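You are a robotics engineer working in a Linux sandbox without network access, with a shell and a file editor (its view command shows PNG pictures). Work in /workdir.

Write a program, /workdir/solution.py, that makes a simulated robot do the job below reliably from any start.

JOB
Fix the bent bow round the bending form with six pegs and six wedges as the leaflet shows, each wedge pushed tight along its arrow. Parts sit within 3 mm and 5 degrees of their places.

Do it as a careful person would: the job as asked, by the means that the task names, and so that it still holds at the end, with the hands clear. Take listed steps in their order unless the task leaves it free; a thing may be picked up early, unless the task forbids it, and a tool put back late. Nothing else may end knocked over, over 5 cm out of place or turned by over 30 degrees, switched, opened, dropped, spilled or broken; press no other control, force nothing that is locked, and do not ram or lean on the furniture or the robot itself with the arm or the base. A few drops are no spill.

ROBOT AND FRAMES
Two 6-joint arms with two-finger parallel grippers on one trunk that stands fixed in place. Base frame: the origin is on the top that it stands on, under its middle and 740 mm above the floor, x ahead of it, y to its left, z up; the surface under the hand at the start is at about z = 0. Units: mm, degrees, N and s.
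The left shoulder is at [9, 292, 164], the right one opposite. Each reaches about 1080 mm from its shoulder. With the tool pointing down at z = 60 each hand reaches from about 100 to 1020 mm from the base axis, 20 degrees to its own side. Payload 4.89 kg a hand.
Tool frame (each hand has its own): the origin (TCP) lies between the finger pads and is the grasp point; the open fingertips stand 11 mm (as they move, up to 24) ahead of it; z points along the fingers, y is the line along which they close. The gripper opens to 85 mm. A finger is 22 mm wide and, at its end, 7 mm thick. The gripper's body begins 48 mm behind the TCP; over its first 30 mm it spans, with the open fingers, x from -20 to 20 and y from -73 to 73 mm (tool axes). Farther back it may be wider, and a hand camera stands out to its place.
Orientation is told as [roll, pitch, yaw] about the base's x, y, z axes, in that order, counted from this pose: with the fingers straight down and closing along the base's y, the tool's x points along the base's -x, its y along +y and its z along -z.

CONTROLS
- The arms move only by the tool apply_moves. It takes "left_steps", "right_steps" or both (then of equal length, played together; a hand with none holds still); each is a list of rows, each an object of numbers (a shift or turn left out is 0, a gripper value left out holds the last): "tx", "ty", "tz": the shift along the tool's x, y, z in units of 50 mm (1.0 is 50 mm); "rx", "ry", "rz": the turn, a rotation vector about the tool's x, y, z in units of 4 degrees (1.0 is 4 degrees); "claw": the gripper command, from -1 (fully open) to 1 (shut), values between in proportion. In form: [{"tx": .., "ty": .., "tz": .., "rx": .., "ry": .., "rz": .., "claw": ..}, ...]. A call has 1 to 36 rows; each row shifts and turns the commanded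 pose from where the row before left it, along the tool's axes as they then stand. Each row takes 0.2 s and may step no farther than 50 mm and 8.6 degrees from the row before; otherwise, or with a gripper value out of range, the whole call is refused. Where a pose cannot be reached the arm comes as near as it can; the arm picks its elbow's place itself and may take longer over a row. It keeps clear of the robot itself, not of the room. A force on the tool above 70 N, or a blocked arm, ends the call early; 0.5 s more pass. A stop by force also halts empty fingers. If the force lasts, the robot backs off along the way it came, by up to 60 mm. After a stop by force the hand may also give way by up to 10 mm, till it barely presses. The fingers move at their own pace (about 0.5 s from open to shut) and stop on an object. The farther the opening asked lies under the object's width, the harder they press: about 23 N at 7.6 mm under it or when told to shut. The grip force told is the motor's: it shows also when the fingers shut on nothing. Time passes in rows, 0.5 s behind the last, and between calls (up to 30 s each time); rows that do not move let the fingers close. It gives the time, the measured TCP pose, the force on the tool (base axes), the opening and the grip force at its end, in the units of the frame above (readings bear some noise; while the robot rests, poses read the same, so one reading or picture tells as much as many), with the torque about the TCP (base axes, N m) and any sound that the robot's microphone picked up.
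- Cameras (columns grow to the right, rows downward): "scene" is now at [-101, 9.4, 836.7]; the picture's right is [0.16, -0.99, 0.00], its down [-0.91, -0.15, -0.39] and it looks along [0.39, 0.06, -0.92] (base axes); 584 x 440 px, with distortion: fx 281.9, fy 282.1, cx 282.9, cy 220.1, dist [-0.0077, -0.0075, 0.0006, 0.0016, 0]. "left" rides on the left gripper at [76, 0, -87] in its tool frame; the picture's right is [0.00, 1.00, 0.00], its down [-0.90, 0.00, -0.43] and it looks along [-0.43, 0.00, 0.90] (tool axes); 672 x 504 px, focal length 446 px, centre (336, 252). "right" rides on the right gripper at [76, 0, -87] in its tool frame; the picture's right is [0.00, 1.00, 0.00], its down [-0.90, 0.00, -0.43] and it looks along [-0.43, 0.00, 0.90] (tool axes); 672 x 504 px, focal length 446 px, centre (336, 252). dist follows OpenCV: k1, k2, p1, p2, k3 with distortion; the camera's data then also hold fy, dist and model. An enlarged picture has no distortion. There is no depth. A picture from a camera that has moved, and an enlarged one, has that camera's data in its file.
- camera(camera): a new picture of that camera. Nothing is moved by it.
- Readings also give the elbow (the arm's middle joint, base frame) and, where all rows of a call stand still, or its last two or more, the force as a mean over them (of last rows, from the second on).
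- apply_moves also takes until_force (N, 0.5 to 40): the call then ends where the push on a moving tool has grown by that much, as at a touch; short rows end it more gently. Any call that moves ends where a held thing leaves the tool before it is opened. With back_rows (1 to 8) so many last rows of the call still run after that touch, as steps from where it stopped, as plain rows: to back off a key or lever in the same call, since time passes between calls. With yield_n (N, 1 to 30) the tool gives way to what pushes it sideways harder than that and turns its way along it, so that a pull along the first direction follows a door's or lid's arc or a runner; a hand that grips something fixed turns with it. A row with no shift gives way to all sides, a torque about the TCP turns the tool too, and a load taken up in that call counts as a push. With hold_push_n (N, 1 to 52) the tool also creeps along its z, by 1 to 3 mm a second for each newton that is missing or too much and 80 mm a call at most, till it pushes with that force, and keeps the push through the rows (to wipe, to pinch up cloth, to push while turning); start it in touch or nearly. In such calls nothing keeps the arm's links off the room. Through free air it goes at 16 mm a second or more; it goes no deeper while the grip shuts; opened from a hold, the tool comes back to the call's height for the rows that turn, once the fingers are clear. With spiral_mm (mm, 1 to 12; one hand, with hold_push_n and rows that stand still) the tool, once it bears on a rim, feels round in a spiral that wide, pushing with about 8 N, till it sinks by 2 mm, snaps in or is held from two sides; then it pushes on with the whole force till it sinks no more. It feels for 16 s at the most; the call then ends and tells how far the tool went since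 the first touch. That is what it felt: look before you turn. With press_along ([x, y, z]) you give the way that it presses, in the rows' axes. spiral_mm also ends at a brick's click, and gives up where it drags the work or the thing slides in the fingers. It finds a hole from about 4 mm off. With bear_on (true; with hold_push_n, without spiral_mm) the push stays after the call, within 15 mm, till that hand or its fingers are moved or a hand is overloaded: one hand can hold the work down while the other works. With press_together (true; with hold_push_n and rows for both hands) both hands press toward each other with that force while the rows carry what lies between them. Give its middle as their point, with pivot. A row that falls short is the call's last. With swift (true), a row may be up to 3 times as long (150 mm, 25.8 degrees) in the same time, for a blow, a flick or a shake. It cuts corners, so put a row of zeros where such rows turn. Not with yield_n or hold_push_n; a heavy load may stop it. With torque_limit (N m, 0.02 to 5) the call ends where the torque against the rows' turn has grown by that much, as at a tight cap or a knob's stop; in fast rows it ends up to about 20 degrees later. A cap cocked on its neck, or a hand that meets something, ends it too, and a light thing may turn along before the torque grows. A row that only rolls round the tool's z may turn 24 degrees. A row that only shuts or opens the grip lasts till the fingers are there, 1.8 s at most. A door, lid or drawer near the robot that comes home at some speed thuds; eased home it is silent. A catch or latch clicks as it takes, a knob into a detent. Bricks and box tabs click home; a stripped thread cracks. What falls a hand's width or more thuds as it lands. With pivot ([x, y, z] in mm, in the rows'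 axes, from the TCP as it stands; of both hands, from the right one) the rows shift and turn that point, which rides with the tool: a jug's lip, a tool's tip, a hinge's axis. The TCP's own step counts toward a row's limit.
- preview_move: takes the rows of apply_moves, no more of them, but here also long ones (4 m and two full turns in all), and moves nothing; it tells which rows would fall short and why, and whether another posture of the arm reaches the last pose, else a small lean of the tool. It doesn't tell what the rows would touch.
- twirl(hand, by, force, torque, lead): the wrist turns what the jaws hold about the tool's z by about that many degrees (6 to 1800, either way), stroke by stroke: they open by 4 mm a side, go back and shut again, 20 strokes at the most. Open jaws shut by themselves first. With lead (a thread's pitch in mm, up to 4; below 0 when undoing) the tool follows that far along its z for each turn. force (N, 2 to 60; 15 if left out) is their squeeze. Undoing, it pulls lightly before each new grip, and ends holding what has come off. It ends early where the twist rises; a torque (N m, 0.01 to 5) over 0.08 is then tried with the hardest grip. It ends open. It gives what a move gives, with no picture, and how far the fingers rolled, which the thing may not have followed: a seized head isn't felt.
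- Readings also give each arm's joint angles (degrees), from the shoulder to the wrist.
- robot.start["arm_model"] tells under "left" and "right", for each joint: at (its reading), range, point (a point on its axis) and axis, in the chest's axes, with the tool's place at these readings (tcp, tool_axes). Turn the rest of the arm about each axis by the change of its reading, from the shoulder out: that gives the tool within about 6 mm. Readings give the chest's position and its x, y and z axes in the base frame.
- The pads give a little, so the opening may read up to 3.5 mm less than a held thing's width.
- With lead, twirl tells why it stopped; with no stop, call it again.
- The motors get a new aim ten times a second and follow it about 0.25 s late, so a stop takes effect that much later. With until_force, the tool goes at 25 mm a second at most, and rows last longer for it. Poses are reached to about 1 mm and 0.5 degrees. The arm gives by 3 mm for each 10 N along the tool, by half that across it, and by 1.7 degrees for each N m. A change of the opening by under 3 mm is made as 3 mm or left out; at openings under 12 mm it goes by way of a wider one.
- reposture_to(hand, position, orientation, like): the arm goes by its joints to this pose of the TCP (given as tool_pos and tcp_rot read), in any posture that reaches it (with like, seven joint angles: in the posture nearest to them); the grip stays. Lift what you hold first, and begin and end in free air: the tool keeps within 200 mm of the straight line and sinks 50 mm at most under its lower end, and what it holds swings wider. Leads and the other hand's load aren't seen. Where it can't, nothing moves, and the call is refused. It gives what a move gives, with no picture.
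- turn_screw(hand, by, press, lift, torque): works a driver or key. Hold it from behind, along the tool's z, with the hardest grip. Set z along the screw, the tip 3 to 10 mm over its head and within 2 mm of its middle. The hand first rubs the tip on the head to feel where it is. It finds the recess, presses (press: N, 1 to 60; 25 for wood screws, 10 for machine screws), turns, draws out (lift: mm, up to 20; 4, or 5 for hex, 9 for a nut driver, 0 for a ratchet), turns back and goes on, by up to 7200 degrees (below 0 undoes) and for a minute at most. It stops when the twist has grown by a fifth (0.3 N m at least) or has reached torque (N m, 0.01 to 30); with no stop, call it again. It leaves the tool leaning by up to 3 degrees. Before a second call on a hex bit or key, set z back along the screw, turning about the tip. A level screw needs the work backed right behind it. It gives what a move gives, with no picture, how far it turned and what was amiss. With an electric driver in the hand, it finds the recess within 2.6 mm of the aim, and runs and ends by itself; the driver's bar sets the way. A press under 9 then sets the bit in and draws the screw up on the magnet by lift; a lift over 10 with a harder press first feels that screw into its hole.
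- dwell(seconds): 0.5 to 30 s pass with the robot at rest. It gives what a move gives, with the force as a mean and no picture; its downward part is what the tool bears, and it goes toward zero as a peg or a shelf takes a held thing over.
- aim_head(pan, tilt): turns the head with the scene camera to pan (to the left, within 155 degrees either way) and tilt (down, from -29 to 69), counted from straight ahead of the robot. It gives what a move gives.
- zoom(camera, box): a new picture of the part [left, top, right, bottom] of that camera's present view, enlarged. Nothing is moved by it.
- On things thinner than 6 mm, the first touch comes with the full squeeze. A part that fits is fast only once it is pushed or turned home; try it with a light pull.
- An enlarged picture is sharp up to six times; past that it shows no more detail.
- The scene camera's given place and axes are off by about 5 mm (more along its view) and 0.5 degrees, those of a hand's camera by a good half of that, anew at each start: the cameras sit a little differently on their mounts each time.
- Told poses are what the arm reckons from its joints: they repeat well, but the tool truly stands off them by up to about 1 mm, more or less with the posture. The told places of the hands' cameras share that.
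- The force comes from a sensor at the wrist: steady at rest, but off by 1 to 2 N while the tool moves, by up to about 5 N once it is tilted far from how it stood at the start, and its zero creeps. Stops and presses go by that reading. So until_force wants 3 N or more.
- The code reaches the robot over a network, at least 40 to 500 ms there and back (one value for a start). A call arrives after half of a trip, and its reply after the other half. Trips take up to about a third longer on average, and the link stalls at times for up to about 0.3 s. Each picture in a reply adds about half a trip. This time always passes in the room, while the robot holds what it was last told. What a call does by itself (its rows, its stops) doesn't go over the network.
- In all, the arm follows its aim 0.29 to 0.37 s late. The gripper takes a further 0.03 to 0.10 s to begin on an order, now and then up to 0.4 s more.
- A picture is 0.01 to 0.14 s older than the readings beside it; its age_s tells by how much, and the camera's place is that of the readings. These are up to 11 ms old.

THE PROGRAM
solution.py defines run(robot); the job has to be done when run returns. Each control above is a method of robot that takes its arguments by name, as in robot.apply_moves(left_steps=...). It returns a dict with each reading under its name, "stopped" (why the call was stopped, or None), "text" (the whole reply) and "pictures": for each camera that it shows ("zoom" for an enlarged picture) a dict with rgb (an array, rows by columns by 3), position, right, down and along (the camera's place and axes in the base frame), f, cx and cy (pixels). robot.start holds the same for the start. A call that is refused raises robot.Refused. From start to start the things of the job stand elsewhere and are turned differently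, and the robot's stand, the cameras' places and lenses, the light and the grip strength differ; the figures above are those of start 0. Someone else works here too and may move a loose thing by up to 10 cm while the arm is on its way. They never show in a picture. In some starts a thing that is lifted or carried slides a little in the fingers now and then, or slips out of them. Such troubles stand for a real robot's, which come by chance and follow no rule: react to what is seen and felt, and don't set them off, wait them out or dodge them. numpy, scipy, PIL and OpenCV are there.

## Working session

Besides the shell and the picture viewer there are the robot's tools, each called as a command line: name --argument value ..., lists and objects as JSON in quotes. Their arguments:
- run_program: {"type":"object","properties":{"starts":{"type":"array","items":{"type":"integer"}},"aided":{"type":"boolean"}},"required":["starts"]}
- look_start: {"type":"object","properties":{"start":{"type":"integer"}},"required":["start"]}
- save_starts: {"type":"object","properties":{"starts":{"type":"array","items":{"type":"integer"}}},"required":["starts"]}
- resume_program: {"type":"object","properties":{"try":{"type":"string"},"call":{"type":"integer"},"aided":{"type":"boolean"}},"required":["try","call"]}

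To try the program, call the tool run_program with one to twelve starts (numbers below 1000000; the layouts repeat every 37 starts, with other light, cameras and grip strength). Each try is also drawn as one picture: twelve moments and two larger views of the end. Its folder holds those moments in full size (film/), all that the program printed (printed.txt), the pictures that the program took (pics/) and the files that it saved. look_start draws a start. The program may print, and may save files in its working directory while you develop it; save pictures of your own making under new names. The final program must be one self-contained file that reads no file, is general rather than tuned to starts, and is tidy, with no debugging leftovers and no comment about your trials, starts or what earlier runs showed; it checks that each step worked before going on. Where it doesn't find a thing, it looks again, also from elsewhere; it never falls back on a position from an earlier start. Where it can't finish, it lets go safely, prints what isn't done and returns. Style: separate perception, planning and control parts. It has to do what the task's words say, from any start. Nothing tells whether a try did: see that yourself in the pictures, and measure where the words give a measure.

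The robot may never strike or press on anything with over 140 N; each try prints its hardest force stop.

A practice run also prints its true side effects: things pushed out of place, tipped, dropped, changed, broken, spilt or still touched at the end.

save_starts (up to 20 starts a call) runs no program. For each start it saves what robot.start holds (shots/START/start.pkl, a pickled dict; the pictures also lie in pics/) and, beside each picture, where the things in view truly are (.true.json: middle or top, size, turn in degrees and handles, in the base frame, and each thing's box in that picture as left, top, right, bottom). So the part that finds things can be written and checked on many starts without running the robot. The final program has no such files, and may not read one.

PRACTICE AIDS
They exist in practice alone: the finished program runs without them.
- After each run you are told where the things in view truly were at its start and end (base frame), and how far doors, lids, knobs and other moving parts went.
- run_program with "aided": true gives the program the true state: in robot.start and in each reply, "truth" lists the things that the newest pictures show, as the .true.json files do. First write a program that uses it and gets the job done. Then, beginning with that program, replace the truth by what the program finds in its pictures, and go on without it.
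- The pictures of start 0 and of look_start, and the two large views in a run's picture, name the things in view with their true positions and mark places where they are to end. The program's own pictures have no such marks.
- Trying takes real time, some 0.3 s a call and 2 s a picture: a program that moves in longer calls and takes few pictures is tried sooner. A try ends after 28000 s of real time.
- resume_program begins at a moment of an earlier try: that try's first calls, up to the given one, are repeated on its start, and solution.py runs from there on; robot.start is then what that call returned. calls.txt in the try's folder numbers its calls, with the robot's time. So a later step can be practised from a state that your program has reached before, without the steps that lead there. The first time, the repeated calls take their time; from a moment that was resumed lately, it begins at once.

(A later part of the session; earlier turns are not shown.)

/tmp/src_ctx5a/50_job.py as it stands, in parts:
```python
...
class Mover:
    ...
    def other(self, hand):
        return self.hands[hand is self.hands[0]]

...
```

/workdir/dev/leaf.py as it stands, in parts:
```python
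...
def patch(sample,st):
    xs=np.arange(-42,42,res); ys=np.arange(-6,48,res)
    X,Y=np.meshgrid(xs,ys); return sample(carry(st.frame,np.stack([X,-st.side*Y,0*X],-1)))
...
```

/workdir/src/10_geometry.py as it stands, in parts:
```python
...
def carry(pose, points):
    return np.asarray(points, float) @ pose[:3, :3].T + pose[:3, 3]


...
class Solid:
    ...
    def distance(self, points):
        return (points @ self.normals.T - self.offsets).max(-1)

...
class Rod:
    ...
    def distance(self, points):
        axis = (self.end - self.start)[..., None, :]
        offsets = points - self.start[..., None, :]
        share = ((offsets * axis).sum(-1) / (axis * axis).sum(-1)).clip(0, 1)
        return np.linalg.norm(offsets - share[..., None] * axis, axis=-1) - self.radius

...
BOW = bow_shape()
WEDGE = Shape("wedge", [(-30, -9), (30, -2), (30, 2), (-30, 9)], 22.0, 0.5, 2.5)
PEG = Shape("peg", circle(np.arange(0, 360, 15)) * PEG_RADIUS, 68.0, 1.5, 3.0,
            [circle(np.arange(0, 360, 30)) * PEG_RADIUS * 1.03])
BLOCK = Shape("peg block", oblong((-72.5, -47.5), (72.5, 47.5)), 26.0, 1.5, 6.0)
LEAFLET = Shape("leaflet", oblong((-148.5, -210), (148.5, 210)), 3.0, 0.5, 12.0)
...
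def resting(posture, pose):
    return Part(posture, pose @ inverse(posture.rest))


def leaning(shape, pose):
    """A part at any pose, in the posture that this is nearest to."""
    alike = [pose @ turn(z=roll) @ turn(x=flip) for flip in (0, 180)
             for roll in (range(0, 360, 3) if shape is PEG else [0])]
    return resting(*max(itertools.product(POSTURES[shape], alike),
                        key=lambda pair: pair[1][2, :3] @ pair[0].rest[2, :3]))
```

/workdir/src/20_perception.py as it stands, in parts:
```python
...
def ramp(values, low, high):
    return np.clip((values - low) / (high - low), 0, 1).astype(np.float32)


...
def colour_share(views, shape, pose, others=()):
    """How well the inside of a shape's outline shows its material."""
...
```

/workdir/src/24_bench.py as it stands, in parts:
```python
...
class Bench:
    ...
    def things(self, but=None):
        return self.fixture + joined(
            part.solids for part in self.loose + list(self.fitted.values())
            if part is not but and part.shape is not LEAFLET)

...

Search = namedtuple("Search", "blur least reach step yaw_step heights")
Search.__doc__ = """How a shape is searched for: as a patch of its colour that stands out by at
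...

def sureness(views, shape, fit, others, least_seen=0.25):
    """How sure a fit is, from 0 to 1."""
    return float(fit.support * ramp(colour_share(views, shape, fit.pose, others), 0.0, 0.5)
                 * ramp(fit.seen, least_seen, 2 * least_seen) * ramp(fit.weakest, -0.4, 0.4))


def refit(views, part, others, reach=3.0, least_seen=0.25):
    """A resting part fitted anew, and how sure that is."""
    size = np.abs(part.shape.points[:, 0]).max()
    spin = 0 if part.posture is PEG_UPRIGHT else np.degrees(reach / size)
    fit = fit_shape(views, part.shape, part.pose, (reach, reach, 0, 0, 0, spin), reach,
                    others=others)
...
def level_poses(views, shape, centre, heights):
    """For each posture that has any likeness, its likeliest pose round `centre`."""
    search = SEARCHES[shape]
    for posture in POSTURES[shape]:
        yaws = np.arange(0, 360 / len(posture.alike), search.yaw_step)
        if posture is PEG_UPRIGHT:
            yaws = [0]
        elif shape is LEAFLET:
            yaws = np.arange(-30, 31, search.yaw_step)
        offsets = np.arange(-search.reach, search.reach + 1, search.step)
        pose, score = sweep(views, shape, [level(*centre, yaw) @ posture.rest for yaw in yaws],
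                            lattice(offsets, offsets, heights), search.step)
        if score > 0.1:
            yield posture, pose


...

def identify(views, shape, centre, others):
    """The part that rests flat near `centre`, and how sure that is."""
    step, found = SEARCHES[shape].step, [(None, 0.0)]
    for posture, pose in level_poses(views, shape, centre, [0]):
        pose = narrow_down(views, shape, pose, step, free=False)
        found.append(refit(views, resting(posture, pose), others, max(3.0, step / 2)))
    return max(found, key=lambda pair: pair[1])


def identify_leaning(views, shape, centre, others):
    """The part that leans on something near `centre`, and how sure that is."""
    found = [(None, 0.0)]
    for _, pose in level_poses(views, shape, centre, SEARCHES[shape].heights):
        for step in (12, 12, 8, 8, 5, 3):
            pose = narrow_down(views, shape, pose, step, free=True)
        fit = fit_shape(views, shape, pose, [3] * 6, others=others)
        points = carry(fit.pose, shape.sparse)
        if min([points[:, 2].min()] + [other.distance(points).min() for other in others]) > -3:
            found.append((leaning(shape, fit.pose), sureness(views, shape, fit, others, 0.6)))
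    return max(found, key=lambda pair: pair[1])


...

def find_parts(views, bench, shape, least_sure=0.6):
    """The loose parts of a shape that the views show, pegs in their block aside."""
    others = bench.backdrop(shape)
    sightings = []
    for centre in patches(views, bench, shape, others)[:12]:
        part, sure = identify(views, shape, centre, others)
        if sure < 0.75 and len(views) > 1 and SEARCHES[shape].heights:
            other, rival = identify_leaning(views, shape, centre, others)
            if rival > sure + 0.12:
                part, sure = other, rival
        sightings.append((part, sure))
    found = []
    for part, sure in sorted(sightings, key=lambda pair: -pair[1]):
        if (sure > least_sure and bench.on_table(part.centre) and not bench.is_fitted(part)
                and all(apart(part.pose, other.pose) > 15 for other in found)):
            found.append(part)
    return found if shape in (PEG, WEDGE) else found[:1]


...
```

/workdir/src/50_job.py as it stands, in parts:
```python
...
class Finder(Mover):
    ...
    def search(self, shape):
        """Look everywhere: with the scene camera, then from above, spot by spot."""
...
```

```bash
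cd /workdir && sed -n 300,560p src/50_job.py
```

```text
            for point in (trouble.place, place_of(self.bench.board)):
                self.look_for(trouble.shape, point)


class Job(Handler):
    """The leaflet's steps."""

    def on_board(self, hand, pose):
        """A pose on the bench, as one arm's own reckoning has it."""
        return hand.board @ inverse(self.bench.board) @ pose

    # ---- the bow

    def lay_bow(self):
        move = self.fetch(BOW, bow_goals(self.bench.board))
        hand, helper = self.busy, self.busy.partner
        target = self.on_board(hand, move.target)
        self.travel(hand, shift(z=55) @ target @ inverse(hand.load.pose))
        self.watch_bow(helper, hand)
        if not any(self.lower_bow(hand, helper, target) for _ in range(3)):
            raise Trouble("the bow does not go round the form")
        hand.release(24)
        self.bench.note(resting(BOW_FLAT, move.target))
        self.rise(hand, 90)
        laid = inverse(hand.board) @ target
        for _ in range(3):
            self.push_bow(hand, laid)
            laid, support = read_bow(helper.look(), helper.board, self.bench.fixture)
            if support > 0.6 and max(difference(laid, BOW_SEAT)) < 1.6:
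                self.bench.forget(*self.bench.all_of(BOW))
                self.bench.fitted[BOW] = resting(BOW_FLAT, self.bench.board @ BOW_SEAT)
                return
        raise Lost(BOW, place_of(self.bench.board), "does not sit round the form")

    def watch_bow(self, helper, hand):
        """Bring the free hand's camera over the form, well clear of the hand at work."""
        robot = helper.rest_of_robot() + hand.arm.as_obstacles(shift(z=-55) @ hand.pose)
        sights = carry(helper.board, np.vstack([HOLES, SCREWS, carry(BOW_SEAT, BOW.sparse[::12])]))
        for pose, _ in overlooks(helper.arm, sights, robot, self.surroundings(helper), 45)[:8]:
            with contextlib.suppress(NoWay):
                return self.travel(helper, pose, opening=0)
        raise NoWay("the free hand cannot watch the bow")

    def lower_bow(self, hand, helper, target):
        """Lower the bow as the other hand watches. Tells whether it lies flat on the board."""
        def measure():
            view = helper.look()
            self.check_load(hand, view,
                            board_in_view(view, helper.board) @ inverse(hand.board) @ hand.pose)

        measure()
        self.lower(hand, target)
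        measure()
        if max(difference(hand.pose @ hand.load.pose, target)) < 4:
            return True
        hand.move(shift(z=55) @ hand.pose, pace=12)
        return False

    def push_bow(self, hand, laid):
        """Push the crown home with the shut fingers."""
        yaw = 90 * np.sign(yaw_of(inverse(hand.board) @ hand.pose @ FINGERS_DOWN))

        def pusher(gap, height):
            return hand.board @ hand_down(BOW_OUTER + 7 + gap, 0, height + FINGERTIP, yaw)

        hand.move(pusher(laid[0, 3] + 6, 90), opening=0)
        if hand.move(pusher(laid[0, 3] + 6, 44), pace=5, touch=6):
            raise Lost(BOW, place_of(self.bench.board), "does not lie where it was put")
        hand.move(pusher(-6, 44), pace=3, touch=15)
        hand.move(pusher(15, 44), pusher(15, 110))

    # ---- the pegs

    def set_peg(self, station):
        move = self.fetch(PEG, peg_goals(self.bench.board, station))
        hand = self.busy
        target = self.on_board(hand, move.target)
        if not any(self.insert_peg(hand, station, target.copy()) for _ in range(4)):
            raise Trouble("the peg does not go into its hole")
        hand.release(26)
        seat = self.bench.board @ station.peg
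        proud = self.press_peg(hand, station)
        if proud > 2.5:
            self.bench.note(resting(PEG_UPRIGHT, shift(z=proud) @ seat))
            raise Trouble("the peg does not stand at full depth")
        if proud < -2.5:
            raise Lost(PEG, place_of(seat), "is not in its hole")
        self.bench.fitted[PEG, station] = resting(PEG_UPRIGHT, seat)

    def insert_peg(self, hand, station, target):
        """Tells whether the peg in the hand has gone well into its hole."""
        self.travel(hand, shift(z=75) @ target @ inverse(hand.load.pose))
        view = hand.look()
        self.check_load(hand, view, hand.pose)
        hole = find_hole(view, carry(hand.board, station.hole - (0, 0, 1)), 4)
        if hole is not None:
            target[:2, 3] = hole[:2]
        give = target @ inverse(hand.load.pose)
        hand.move_exactly(shift(z=HOLE_DEPTH + 4) @ give, pace=12)
        hand.move(give, pace=3, touch=8)
        for options in ({}, {"spiral_mm": 4}):
            if hand.pose[2, 3] > give[2, 3] + 3:
                hand.press(15, **options)
        if hand.pose[2, 3] < give[2, 3] + 8:
            return True
        hand.move(shift(z=50) @ hand.pose, pace=8)
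        return False

    def press_peg(self, hand, station):
        """Push on a peg's head. Returns how far it is felt to stand above full depth."""
        head = carry(hand.board @ station.peg, (0, 0, PEG.height / 2 + FINGERTIP))
        home = hand_down(*head, yaw_of(hand.pose @ FINGERS_DOWN))
        self.rise(hand, 95)
        hand.move(shift(z=22) @ home, opening=0)
        hand.move(shift(z=-6) @ home, pace=3, touch=10)
        proud = hand.pose[2, 3] - home[2, 3]
        self.rise(hand, 100)
        return proud

    # ---- the wedges

    def drive_wedge(self, station):
        """Bring a wedge to a station if none is there, and see that it ends tight."""
        state = self.wedge_state(station) or self.place_wedge(station)
        for _ in range(5):
            board, state = self.sight_wedge(station, state)
            askew = abs(state.swing - station.drawn.swing) > SEATED_SWING
            if state.advance > SEATED_ADVANCE[1] - 0.4 * askew:
                self.ease_wedge(self.busy, board, station, state)
            elif state.advance < SEATED_ADVANCE[0] or askew:
                state = self.push_wedge(self.busy, board, station, state)
            else:
                self.bench.forget(*self.wedges_at(station))
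                self.bench.fitted[WEDGE, station] = resting(
                    WEDGE_UPRIGHT, self.bench.board @ station.wedge_at(*state))
                return
        raise Trouble("the wedge does not come tight in its place")

    def wedges_at(self, station):
        """The loose wedges that lie so that a push takes them home at a station."""
        return [part for part in self.bench.all_of(WEDGE) if part.posture is WEDGE_UPRIGHT
                and can_push(station, station.state_of(inverse(self.bench.board) @ part.pose))]

    def wedge_state(self, station):
        """The state of the wedge that is known to lie at a station, or None."""
        if (WEDGE, station) in self.bench.fitted:
            self.bench.note(self.bench.fitted.pop((WEDGE, station)))
        return next((station.state_of(inverse(self.bench.board) @ part.pose)
                     for part in self.wedges_at(station)), None)

    def place_wedge(self, station):
        """Put a wedge down with its tip between a peg and the bow. Returns its state."""
        move = self.fetch(WEDGE, wedge_goals(self.bench.board, station))
        hand, state = self.busy, wedge_path(station)[0]
        self.travel(hand, shift(z=60) @ self.on_board(hand, move.target) @ inverse(hand.load.pose))
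        view = hand.look()
        board = board_at_arrow(view, hand.board, station, self.bench.things())
        self.check_load(hand, view, hand.pose)
        self.lower(hand, board @ station.wedge_at(*state))
        hand.release(23)
        self.bench.note(resting(WEDGE_UPRIGHT, move.target))
        self.rise(hand, 83)
        return state

    def sight_wedge(self, station, state):
        """Look at a station's wedge from over it. Returns the board's pose and its state."""
        for hand in (self.busy, self.busy.partner):
            self.make_way_for(hand)
            behind = hand.board @ behind_wedge(station, on_path(station, state.advance))
            with contextlib.suppress(NoWay):
                self.travel(hand, shift(z=48) @ behind @ shift(x=-10), opening=0, onward=[behind])
                return self.measure_wedge(hand, station, state)
        raise NoWay("no hand gets behind the wedge")

    def measure_wedge(self, hand, station, expected):
        self.bench.forget(*self.wedges_at(station))
        view, others = hand.look(robot_hides=False), self.bench.things()
        board = board_at_arrow(view, hand.board, station, others)
        state, support = read_wedge(view, board, station, expected, others)
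        pose = self.bench.board @ station.wedge_at(*state)
        if support < 0.6 or not can_push(station, state):
            raise Lost(WEDGE, place_of(pose), "is not at its peg")
        self.bench.note(resting(WEDGE_UPRIGHT, pose))
        return board, state

    def push_wedge(self, hand, board, station, state):
        """Push a wedge along its arrow till it is tight. Returns its state."""
        start, *track = [board @ pose for pose in pushing_track(station, state)]
        hand.move(shift(z=33) @ start)
        if hand.move(start, pace=5, touch=6):
            raise Lost(WEDGE, place_of(start), "leaves no room for the fingers")
        unloaded = hand.force
        hand.move(*track, pace=3, touch=12)
        way, across = (board @ station.frame)[:3, :2].T
        state = on_path(station, max(state.advance, wedge_path(station)[-1].advance))
        for _ in range(10):
            _, state = self.measure_wedge(hand, station, state)
            lack, askew = TIGHT_ADVANCE - state.advance, state.swing - station.drawn.swing
            if (lack < 0.25 and abs(askew) < 3) or (unloaded - hand.force) @ way > TIGHT_FORCE:
                break
            forward = max(lack - 1.2, np.clip(lack, 0, 0.8))
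            inward = np.clip(askew / 4, -1.5, 1.5)
            hand.move(shift(*(way * forward + across * station.side * inward)) @ hand.pose, pace=1.5)
            state = state._replace(advance=state.advance + forward)
        hand.move(hand.pose @ shift(x=-4), shift(z=48) @ hand.pose @ shift(x=-4), pace=12)
        return state

    def ease_wedge(self, hand, board, station, state):
        """Press on a wedge that has gone too far, and draw it back a little."""
        on_top = board @ on_wedge(station, state)
        hand.move(shift(z=30) @ on_top)
        hand.move(shift(z=-4) @ on_top, pace=3, touch=5)
        hand.press(12, slide=TIGHT_ADVANCE - state.advance - 0.5)
        self.rise(hand, 83)

    def check_wedges(self, stations):
        """Look the wedges over again: driving one can shift the others."""
        for station in stations:
            self.drive_wedge(station)

    # ---- all of it

    def steps(self):
        steps = [("find the parts", self.get_ready), ("lay the bow", self.lay_bow)]
        steps += [(f"set the {each.name} peg", self.set_peg, each) for each in STATIONS]
        for side, done in (("left", STATIONS[:3]), ("right", STATIONS)):
            steps += [(f"drive the {each.name} wedge", self.drive_wedge, each) for each in done[-3:]]
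            steps += [(f"check the wedges with the {side} ones in", self.check_wedges, done)]
        return steps

    def attempt(self, name, step, *arguments):
        """Try a step till it has worked. Tells whether it has."""
        trouble = None
        for _ in range(ATTEMPTS):
            try:
                if trouble:
                    self.recover(trouble)
                step(*arguments)
            except (Trouble, self.link.robot.Refused) as new:
                print(f"{name}: {new}")
                trouble = new
            else:
                print(f"done: {name}")
                self.failed.clear()
                return True
        return False

    def withdraw(self):
        for action in (self.let_go, self.let_go, lambda: self.rest(self.busy)):
            with contextlib.suppress(Trouble, self.link.robot.Refused):
                action()


def run(robot):
    job = Job(robot)
    steps = job.steps()
    while steps and job.attempt(*steps[0]):
        steps.pop(0)
    job.withdraw()
    for name, *_ in steps:
        print(f"NOT DONE: {name}")
```

```bash
cd /workdir && cat dev/tail.py dev/x_drop.py dev/x_data.py dev/fdata.py dev/t_fall.py; cat build.sh
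```

```text
# ---------------- development hooks
import pickle,sys,time,traceback,builtins
np.set_printoptions(suppress=True,precision=2,linewidth=200)
_G=globals(); LOG=open('log.txt','w'); DEV={'calls':0,'truth':[],'n':0,'t0':time.time()}
def log(*a): builtins.print(*a,file=LOG,flush=True)
def print(*a): builtins.print(*a); log('#####',*a,'| call',DEV['calls'],'real %.0f'%(time.time()-DEV['t0']))
def say(p): return f"({p[0,3]:.1f},{p[1,3]:.1f},{p[2,3]:.1f}) yaw {yaw_of(p):.1f} tilt {tilt_of(p):.1f}"
def near(name,p,r=45): return [(t['centre'],t['yaw'],t['tilt']) for t in DEV['truth'] if name in t['name'] and (name=='peg block' or 'block' not in t['name']) and np.hypot(*(np.array(t['centre'][:2])-p[:2,3]))<r]
class Spy:
    def __init__(s,r): s.r=r; s.start=r.start; s.Refused=r.Refused
    def __getattr__(s,k):
        f=getattr(s.r,k)
        def call(**o):
            DEV['calls']+=1; r=f(**o)
            if r.get('truth'): DEV['truth']=r['truth']
            who=sys._getframe(2).f_code.co_name+'<'+sys._getframe(3).f_code.co_name+'<'+sys._getframe(4).f_code.co_name
            if k=='apply_moves':
                n='left' if 'left_steps' in o else 'right'
                extra=[f'{a}={b}' for a,b in r.items() if a not in('t','text','truth','stopped','pictures','taken') and not a.startswith(('left_','right_','chest','head','stopped in','left joints','right joints'))]
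                log(f" {DEV['calls']} t{r['t']} {n[0]} {who} rows {len(o[n+'_steps'])}",r[n+'_tool_pos'],r[n+'_tcp_rot'],'F',r[n+'_ft_force'],'T',r[n+'_ft_torque'],'w',r[n+'_gripper_width'],('STOP '+r['stopped'][:130]) if r['stopped'] else '',*extra)
            elif k=='preview_move':
                if 'short' in r['text']: log(f" {DEV['calls']} preview",r['text'][:40],r['text'][r['text'].find('('):][:90])
            else: log(f" {DEV['calls']} {k} {who}",o)
            return r
        return call
def snap(view,tag,*fits):
    im=np.clip(view.tone**2-4,0,255).astype(np.uint8)
    for shape,pose in fits:
        for u,v in view.pixels(shape.edges(pose,view.eye)[0]):
            if abs(u)<5000 and abs(v)<5000: cv2.circle(im,(int(round(u*8)),int(round(v*8))),4,(0,255,0),-1,cv2.LINE_AA,3)
    cv2.imwrite(f"v{DEV['calls']:03d}_{tag}.jpg",im[...,::-1])
def hook(name,after,owner=None):
    f=getattr(owner,name) if owner else _G[name]
    def g(*a,**k):
        r=f(*a,**k); after(r,*a,**k); return r
    setattr(owner,name,g) if owner else _G.__setitem__(name,g)
def pname(p): return [k for k,v in _G.items() if v is p][0]
def _fp(r,view,bench,shape,**k):
    log('  find',shape.name,[(pname(p.posture),say(p.spot),near(shape.name,p.pose)) for p in r])
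    if r: snap(view,shape.name[:5],*[(shape,p.pose) for p in r])
hook('find_parts',_fp)
hook('identify',lambda r,view,shape,c,*a: log('   identify',shape.name,c.round(),r[0] and (pname(r[0].posture),say(r[0].spot)),round(r[1],2)))
def _rf(r,view,part,*a,**k):
    if sys._getframe(2).f_code.co_name!='identify': log('   refit',part.shape.name,say(r[0].spot),round(r[1],2),near(part.shape.name,r[0].pose,25))
    if 'least_seen' in k: snap(view,'hover',(part.shape,r[0].pose))
hook('refit',_rf)
def _rl(r,view,tool,shape,held,others):
    d=inverse(PAD)@r[0]@inverse(held)@PAD
    log('  load',shape.name,'moved',place_of(d),rotation_of(d),round(r[1],2),say(tool@r[0]),near(shape.name,tool@r[0],25)); snap(view,'load',(shape,tool@r[0]))
hook('refit_load',_rl)
def _rw(r,view,board,st,*a):
    p=board@st.wedge_at(*r[0]); log('  wedge',np.array(r[0]),round(r[1],2),near('wedge',p,25)); snap(view,'wedge',(WEDGE,p),(ARROW_HEAD,board@st.arrow))
hook('read_wedge',_rw)
hook('board_at_arrow',lambda r,v,b,*a: log('  arrow',(r-b)[:2,3]))
hook('calibrate',lambda r,*a,**k: log('  CAL',place_of(r[0]),rotation_of(r[0]),say(r[1])))
hook('read_bow',lambda r,*a: log('  bow',say(r[0]),round(r[1],2)))
hook('find_table',lambda r,*a: log('  table',r))
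hook('approach',lambda r,*a: log('  MOVE',pname(r.part.posture),say(r.part.spot),'take',say(r.take@FINGERS_DOWN),'target',say(r.target),'parked',r.parked and pname(r.parked),'w',round(r.grip.width)),Handler)
class _P(pickle.Pickler):
    def persistent_id(s,o):
        if isinstance(o,(Shape,Posture)): return pname(o)
        if isinstance(o,Station): return STATIONS.index(o)+1000
        if isinstance(o,Link): return 'link'
        if isinstance(o,type) and _G.get(o.__name__) is o: return o.__name__
class _U(pickle.Unpickler):
    def persistent_load(s,k): return s.link if k=='link' else STATIONS[k-1000] if isinstance(k,int) else _G[k]
def _save(job,name):
    st=dict(job.__dict__,failed=[],just_seen=()); st['head']=(job.head.mount,job.head.colour); st['busy']=job.hands.index(job.busy)
    part=lambda p:(p.posture,p.spot)
    st['hands']=[(h.mount,h.colour,h.board,h.load and tuple(h.load)) for h in job.hands]
    b=job.bench; st['bench']=b and (b.board,b.table,[part(p) for p in b.loose],{k:part(p) for k,p in b.fitted.items()})
    with open(f"state_{DEV['calls']}.pkl",'wb') as f: _P(f).dump((name,st))
def load_state(robot,path,start):
    s0=pickle.load(open(f'/workdir/shots/{start%37}/start.pkl','rb'))
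    robot.start=dict(robot.start,arm_model=s0['arm_model'],pictures=s0['pictures'])
    for k,v in s0.items(): robot.start.setdefault(k,v)
    job=Job(robot); u=_U(open(path,'rb')); u.link=job.link; name,st=u.load()
    job.head.mount,job.head.colour=st.pop('head'); job.busy=job.hands[st.pop('busy')]
    for h,v in zip(job.hands,st.pop('hands')): h.mount,h.colour,h.board,h.load=*v[:3],v[3] and Load(*v[3])
    b=st.pop('bench'); job.bench=Bench(*b[:2]); job.bench.loose=[Part(*p) for p in b[2]]; job.bench.fitted={k:Part(*p) for k,p in b[3].items()}
    job.__dict__.update(st); DEV['calls']=int(path.split('_')[-1][:-4])
    return job,name
hook('attempt',lambda r,job,name,*a: _save(job,name),Job)
_run=run
def main(robot): _run(robot)
def run(robot):
    try: main(Spy(robot))
    except Exception: print(traceback.format_exc())

# ---------------- practice only: open the fingers in mid-carry
import random
DROP={'left':None,'p':{'bow':0.6,'peg':0.5,'wedge':0.4},'rows':(3,26),'done':False,'rng':None}
ATTEMPTS=5
_play0=Hand._play
def _play1(self,rows,**o):
    if DROP['rng'] is None: DROP['rng']=random.Random(int(sum(self.link.robot.start['left_tool_pos'])*10)+DROP.get('seed',0))
    if not self.load or o: 
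        if not self.load: DROP['left']=None; DROP['armed']=False
        return _play0(self,rows,**o)
    if not DROP.get('armed'):
        DROP['armed']=True; rng=DROP['rng']
        if not DROP['done'] and rng.random()<DROP['p'][self.load.shape.name]: DROP['left']=rng.randint(*DROP['rows'])
    k=DROP['left']
    if k is None: return _play0(self,rows,**o)
    if k>=len(rows):
        DROP['left']-=len(rows); return _play0(self,rows,**o)
    rows=[dict(r) for r in rows[:k+4]][:36]; rows[min(k,len(rows)-1)]['claw']=claw_for(self.opening+9)
    R=self.link.robot; key=f'{self.name}_steps'
    R.apply_moves(**{key:rows}); R.apply_moves(**{key:[STILL]*3}); self.link.reading=R.apply_moves(**{key:[{'claw':1.0},STILL]})
    DROP['left']=None; DROP['done']=True; DROP['armed']=False
    if self.opening>3: log('DROP failed'); return None
    (shape,held),self.load=self.load,None
    log('DROP',shape.name,say(self.pose@held))
    raise Lost(shape,carry(self.pose@held,shape.centre),'was let fall')
Hand._play=_play1
def _lf(r,job,shape,point):
    log('  TRUTH',[(t['centre'],t['yaw'],t['tilt']) for t in DEV['truth'] if shape.name in t['name'] and 'block' not in t['name'] and not (t['tilt']<2 and t['centre'][2] in (39,40,41) and shape is not BOW)])
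hook('look_for',_lf,Finder)
def main(robot):
    job=Job(robot); bad=0
    for step in job.steps():
        DROP['done']=False
        if not job.attempt(*step):
            print('FAILED',step[0]); bad+=1
            if bad>1 or 'bow' in step[0] or 'find' in step[0] or 'peg' in step[0]: break
    job.withdraw()
_p0=print
def print(*a):
    if str(a[0]).startswith('done'): log('#####',*a,'| call',DEV['calls'])
    else: _p0(*a)

# ---------------- practice only: pictures of fallen parts (needs x_drop.py before it)
def shoot(job,shape,tag):
    hand=job.busy; job.rise(hand,110); job.link.robot.dwell(seconds=3)
    R=job.link.robot
    def truths(): return [t for t in DEV['truth'] if shape.name in t['name'] and 'block' not in t['name']]
    job.rest(hand); R.camera(camera='scene')
    known=[p.centre for p in job.bench.all_of(shape)+list(job.bench.fitted.values())]+DROP.setdefault('old',[])
    new=[t for t in truths() if shape is BOW or all(np.linalg.norm(np.array(t['centre'])-k)>9 for k in known)]
    if not new: log('NOT SEEN'); return
    t=new[0]; c=np.array(t['centre']); DROP['old'].append(c); log('FELL',t['name'],t['centre'],t['yaw'],t['tilt'])
    if t['tilt'] in (0,90,84,83) and c[2]<12 and DROP['rng'].random()<0.6 and shape is not BOW and min(s.distance(c) for s in job.bench.things())>35: return
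    point=c+np.r_[DROP['rng'].uniform(-40,40),DROP['rng'].uniform(-40,40),0]
    points=point*(1,1,0)+np.vstack([circle(np.arange(0,360,30))*r for r in (10,50,110)])
    best=max(((h,overlooks(h.arm,points,robot_beside(h.partner.arm),job.surroundings(h))) for h in job.hands),key=lambda q:(q[1][0][1]+0.15*(q[0] is hand)) if q[1] else -1)
    h=best[0]; job.make_way_for(h); data=[]; eyes=[]
    for pose,share in best[1]:
        eye=place_of(pose@HAND_CAMERA)
        if len(data)<3 and share>0.4 and all(np.linalg.norm((eye-e)[:2])>100 for e in eyes):
            with contextlib.suppress(NoWay):
                job.travel(h,pose,opening=0); eyes.append(eye)
                pic=R.camera(camera=h.name)['pictures'][h.name]
                data.append((dict(pic),h.mount,h.colour,h.pose,h.opening,h.partner.pose,h.name,truths()))
    b=job.bench; part=lambda p:(p.posture,p.spot)
    with open(f'fall_{DEV["calls"]}.pkl','wb') as f: _P(f).dump((shape,t,data,(b.board,b.table,[part(p) for p in b.loose],{k:part(p) for k,p in b.fitted.items()})))
def fall(job,shape,goals,rows):
    DROP.update(done=False,rows=rows,p={shape.name:1})
    try:
        move=job.fetch(shape,goals); hand=job.busy
        job.travel(hand,shift(z=60)@move.target@inverse(hand.load.pose))
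        DROP['left']=0; hand.move(shift(z=-10)@hand.pose,pace=4)
    except Lost: shoot(job,shape,'')
    DROP['done']=True
def main(robot):
    job=Job(robot); job.get_ready(); B=job.bench.board; rng=DROP['rng']; DROP['done']=True
    if MODE=='bow':
        fall(job,BOW,bow_goals(B),(9,26)); return
    job.lay_bow(); n=rng.randint(0,2)
    for st in rng.sample(STATIONS,n): job.set_peg(st)
    free=[s for s in STATIONS if (PEG,s) not in job.bench.fitted]
    for k in range(6-n):
        with contextlib.suppress(Trouble): fall(job,PEG,peg_goals(B,rng.choice(free)),(3,11) if rng.random()<0.7 else (12,24))
        job.let_go()
    for k in range(4):
        with contextlib.suppress(Trouble): fall(job,WEDGE,wedge_goals(B,rng.choice(STATIONS)),(11,26))
        job.let_go()
from viz import *
import viz,pickle,glob
_G=vars(viz)
class _U(pickle.Unpickler):
    def persistent_load(s,k): return STATIONS[k-1000] if isinstance(k,int) else _G[k]
_st=pickle.load(open('shots/0/start.pkl','rb'))
ARMS={k:Arm(_st['arm_model'][k],np.array(_st['chest position'])) for k in('left','right')}
FILES=sorted(glob.glob('runs/02[45]_*/fall_*.pkl'))
def case(f):
    shape,t,data,b=_U(open(f,'rb')).load()
    bench=Bench(*b[:2]); bench.loose=[Part(*p) for p in b[2]]; bench.fitted={k:Part(*p) for k,p in b[3].items()}
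    views=[];truths={}
    for pic,mount,colour,pose,opening,ppose,name,tr in data:
        robot=gripper_solids(pose,opening)+ARMS[name].links(pose)+TRUNK+ARMS['left' if name=='right' else 'right'].as_obstacles(ppose)
        views.append(View(pic,mount,robot).balance(colour))
        for q in tr: truths[tuple(np.round(np.array(q['centre'])/4))]=q
    return shape,t,views,bench,list(truths.values())
def rgb(v): return np.clip(v.tone**2-4,0,255).astype(np.uint8)[...,::-1].copy()
def crop(v,im,c,r,n=220):
    u=v.pixels(np.array(c,float)); k=r/v.pixel_size(np.array(c,float))
    M=np.array([[n/2/k,0,n/2-u[0]*n/2/k],[0,n/2/k,n/2-u[1]*n/2/k]])
    return cv2.warpAffine(im,M,(n,n))
from fdata import *
import sys,time,multiprocessing
def pn(p): return [k for k,v in vars(viz).items() if v is p][0]
def one(i):
    f=FILES[i]; shape,t,views,bench,tr=case(f); t0=time.time()
    if shape is PEG:
        for b in find_parts(views,bench,BLOCK):
            bench.note(b); bench.forget(*filter(in_block,bench.loose)); bench.loose+=pegs_in(views,b)
    found=find_parts(views,bench,shape)+[p for p in bench.loose if in_block(p) and shape is PEG and share_shown(views,p)>0.7]
    err=lambda p,q: np.linalg.norm(carry(p.pose,(9.5,0,0) if shape is BOW else (0,0,0))-q['centre'])
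    hit=min(found,key=lambda p:err(p,t),default=None); ok=hit is not None and err(hit,t)<6
    ghosts=[(pn(p.posture),say(p.spot),round(min(err(p,q) for q in tr))) for p in found if min(err(p,q) for q in tr)>6]
    odd=ok and (tilt_of(hit.spot)>0.5 or t['tilt'] not in (0,90,180) or err(hit,t)>3.5)
    ims=[]
    if not ok or ghosts or odd:
        for v in views:
            im=rgb(v)
            for p in found: draw(im,v,shape,p.pose)
            ims.append(im)
        cv2.imwrite(f'/tmp/f{i}.png',np.hstack(ims))
    return (f"{i} {shape.name} {t['centre']} {t['tilt']} "+(f"{pn(hit.posture)} err {err(hit,t):.1f} tilt {tilt_of(hit.spot):.0f}" if ok else 'MISSED')+f" {ghosts} {time.time()-t0:.0f}s" if not ok or ghosts or odd else None),time.time()-t0
if __name__=='__main__':
    cv2.setNumThreads(1)
    with multiprocessing.Pool(2) as P:
        R=[]
        for line,dt in P.imap(one,list(map(int,sys.argv[1:])) or range(len(FILES))):
            R.append(dt)
            if line: print(line,flush=True)
    print(len(R),'mean time',np.mean(R).round(1),'max',np.max(R).round(1))
#!/bin/bash
# build.sh [tail]  -> solution.py
cd /workdir; cat src/*.py $@ > solution.py; python3 -m py_compile solution.py
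```

```bash
cd /workdir && cat dev/viz.py dev/mont.py; ls /tmp/f*.png | head -50; ls runs | tail -20; nproc; free -g
```

```text
import sys; sys.path.insert(0,'/workdir'); sys.path.insert(0,'/workdir/dev')
import numpy as np, cv2
from solution import *
from tools import load
np.set_printoptions(suppress=True,precision=2,linewidth=200)
def tool_of(pic):
    told=View(pic,np.eye(4)).told
    c,s=np.cos(np.radians(25.4)),np.sin(np.radians(25.4))
    M=np.eye(4); M[:3,0]=(0,1,0); M[:3,1]=(-c,0,-s); M[:3,2]=(-s,0,c); M[:3,3]=(76.4,0,-87)
    return told@inverse(M)
def draw(im,view,shape,pose,k=1,col=(0,255,0)):
    for cr,cc in((False,col),(True,(255,255,0))):
        p,_=shape.edges(pose,view.eye,cr)
        for u,v in view.pixels(p):
            if abs(u)<5000 and abs(v)<5000: cv2.circle(im,(int(round(((u+.5)*k-.5)*8)),int(round(((v+.5)*k-.5)*8))),6,cc,-1,cv2.LINE_AA,3)
def say(p): return f"({p[0,3]:.1f},{p[1,3]:.1f},{p[2,3]:.1f}) yaw {yaw_of(p):.1f} tilt {tilt_of(p):.1f}"
import cv2,numpy as np,sys
# usage: mont.py out cols rot scale files...
out,cols,rot,sc=sys.argv[1],int(sys.argv[2]),int(sys.argv[3]),float(sys.argv[4])
ims=[cv2.imread(f) for f in sys.argv[5:]]
ims=[cv2.rotate(i,cv2.ROTATE_180) if rot else i for i in ims]
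H=max(i.shape[0] for i in ims);W=max(i.shape[1] for i in ims)
o=[]
for i,f in zip(ims,sys.argv[5:]):
    c=np.zeros((H,W,3),np.uint8); c[:i.shape[0],:i.shape[1]]=i
    c=cv2.resize(c,None,fx=sc,fy=sc,interpolation=cv2.INTER_AREA)
    cv2.putText(c,f.split('/')[-1],(3,14),0,0.45,(0,255,255),1); o.append(c)
while len(o)%cols: o.append(np.zeros_like(o[0]))
cv2.imwrite(out,np.vstack([np.hstack(o[r:r+cols]) for r in range(0,len(o),cols)]))
/tmp/f11.png
/tmp/f12.png
/tmp/f13.png
/tmp/f17.png
/tmp/f19.png
/tmp/f2.png
/tmp/f24.png
/tmp/f25.png
/tmp/f3.png
/tmp/f32.png
/tmp/f33.png
/tmp/f35.png
/tmp/f36.png
/tmp/f4.png
/tmp/f40.png
/tmp/f42.png
/tmp/f43.png
/tmp/f45.png
/tmp/f48.png
/tmp/f51.png
/tmp/f57.png
/tmp/f58.png
/tmp/f59.png
/tmp/f60.png
/tmp/f62.png
/tmp/f68.png
/tmp/f70.png
/tmp/f71.png
/tmp/f73.png
/tmp/f9.png
023_start22
023_start24
023_start25
023_start8
024_start0
024_start1
024_start12
024_start13
024_start14
024_start22
024_start24
024_start8
025_start0
025_start12
025_start13
025_start14
025_start22
025_start24
025_start25
025_start8
2
               total        used        free      shared  buff/cache   available
Mem:               3           0           3           0           0           3
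Swap:              0           0           0
```

```bash
cd /workdir && python3 - <<'EOF'
import re
p='src/24_bench.py'; s=open(p).read()
a=s.index('Search = namedtuple'); b=s.index('def sureness')
s=s[:a]+'''Search = namedtuple("Search", "blur least reach step yaw_step score sure heights")
Search.__doc__ = """How a shape is searched for: as a patch of its colour that stands out by at
`least` so much after a `blur`, and then within `reach` of the patch. A pose counts from a
`score` and a sureness on. What leans on something is sought at `heights` over the ground."""
SEARCHES = {WEDGE: Search(7, 0.15, 20, 4, 12, 0.2, 0.6, (0, 12)),
            PEG: Search(7, 0.12, 28, 4, 12, 0.22, 0.35, (0, 12)),
            BOW: Search(60, 0.02, 130, 10, 8, 0.1, 0.6, (15, 35, 55)),
            BLOCK: Search(25, 0.3, 40, 8, 10, 0.1, 0.6, ()),
            LEAFLET: Search(70, 0.3, 130, 13, 6, 0.1, 0.6, ())}


'''+s[b:]
s=s.replace("        if score > 0.1:\n","        if score > search.score:\n")
s=s.replace('''    """How sure a fit is, from 0 to 1."""
    return float(fit.support * ramp(colour_share(views, shape, fit.pose, others), 0.0, 0.5)
                 * ramp(fit.seen, least_seen, 2 * least_seen) * ramp(fit.weakest, -0.4, 0.4))
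''','''    """How sure a fit is, from 0 to 1."""
    return float(fit.support * ramp(colour_share(views, shape, fit.pose, others), 0.0, 0.5)
                 * ramp(fit.seen, least_seen, 2 * least_seen) * ramp(fit.weakest, -0.4, 0.4))


def overlap(part, solids):
    """How deep a part would reach into the table or into other things."""
    points = carry(part.pose, part.shape.sparse)
    return -min([points[:, 2].min()] + [solid.distance(points).min() for solid in solids])
''')
s=s.replace('''        found.append(refit(views, resting(posture, pose), others, max(3.0, step / 2)))
    return max(found, key=lambda pair: pair[1])
''','''        found.append(refit(views, resting(posture, pose), others, max(3.0, step / 2)))
    return best_of(found, others)
''')
s=s.replace('''    step, found = SEARCHES[shape].step, [(None, 0.0)]
''','''    step, found = SEARCHES[shape].step, []
''')
s=s.replace('''    found = [(None, 0.0)]
    for _, pose in level_poses''','''    found = []
    for _, pose in level_poses''')
s=s.replace('''        points = carry(fit.pose, shape.sparse)
        if min([points[:, 2].min()] + [other.distance(points).min() for other in others]) > -3:
            found.append((leaning(shape, fit.pose), sureness(views, shape, fit, others, 0.6)))
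    return max(found, key=lambda pair: pair[1])
''','''        found.append((leaning(shape, fit.pose), sureness(views, shape, fit, others, 0.6)))
    return best_of(found, others)
''')
s=s.replace('''def identify(views''','''def best_of(sightings, others):
    """The surest of the pairs of part and sureness that has room among other things."""
    return max((pair for pair in sightings if overlap(pair[0], others) < 3),
               key=lambda pair: pair[1], default=(None, 0.0))


def identify(views''')
s=s.replace("def find_parts(views, bench, shape, least_sure=0.6):","def find_parts(views, bench, shape, doubt=0.0):")
s=s.replace("if (sure > least_sure and bench","if (sure > SEARCHES[shape].sure - doubt and bench")
open(p,'w').write(s)
EOF
./build.sh; export OMP_NUM_THREADS=1 OPENBLAS_NUM_THREADS=1; time python3 dev/t_fall.py
```

```text
2 peg [429.0, -260.0, 40.0] 0 PEG_UPRIGHT err 0.9 tilt 0 [('PEG_LYING', '(267.2,-131.8,10.2) yaw -5.3 tilt 6.4', 207)] 10s
9 peg [507.0, -262.0, 23.0] 119 PEG_LYING err 1.6 tilt 28 [] 10s
11 peg [294.0, -88.0, 39.0] 0 MISSED [('PEG_UPRIGHT', '(295.2,-88.1,30.0) yaw -13.2 tilt 0.0', 25)] 7s
12 peg [467.0, -222.0, 40.0] 0 PEG_UPRIGHT err 1.5 tilt 0 [('PEG_UPRIGHT', '(295.4,-92.6,30.0) yaw 4.4 tilt 0.0', 25)] 8s
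13 peg [476.0, -4.0, 39.0] 0 MISSED [] 6s
17 wedge [322.0, -83.0, 49.0] 90 WEDGE_ON_SIDE err 1.5 tilt 27 [] 8s
33 peg [465.0, -272.0, 40.0] 0 PEG_UPRIGHT err 0.5 tilt 0 [('PEG_UPRIGHT', '(483.4,-224.7,26.0) yaw -4.4 tilt 0.0', 20)] 8s
36 peg [529.0, -243.0, 40.0] 0 PEG_UPRIGHT err 0.9 tilt 0 [('PEG_LYING', '(488.9,-53.6,30.0) yaw 78.7 tilt 0.0', 38)] 7s
40 wedge [390.0, -104.0, 41.0] 0 WEDGE_UPRIGHT err 0.4 tilt 0 [('WEDGE_UPRIGHT', '(312.4,189.5,30.0) yaw -7.2 tilt 0.0', 16)] 9s
45 wedge [529.0, 45.0, 19.0] 146 WEDGE_UPRIGHT err 1.8 tilt 33 [] 3s
51 peg [466.0, -87.0, 64.0] 0 MISSED [] 6s
68 bow [362.0, 269.0, 29.0] 10 BOW_FLAT err 1.1 tilt 10 [] 4s
70 bow [392.0, 77.0, 53.0] 7 BOW_FLAT err 1.1 tilt 7 [] 4s
71 bow [345.0, 214.0, 35.0] 14 BOW_FLAT err 1.2 tilt 14 [] 7s
73 bow [289.0, 70.0, 33.0] 13 BOW_FLAT err 2.1 tilt 13 [] 8s
74 mean time 5.6 max 10.1
real	3m32.443s
user	6m53.002s
sys	0m0.749s
```

```bash
cd /workdir && python3 dev/mont.py /tmp/m.png 1 0 0.62 /tmp/f2.png /tmp/f33.png /tmp/f36.png /tmp/f40.png /tmp/f51.png
```

```text
(no output)
```

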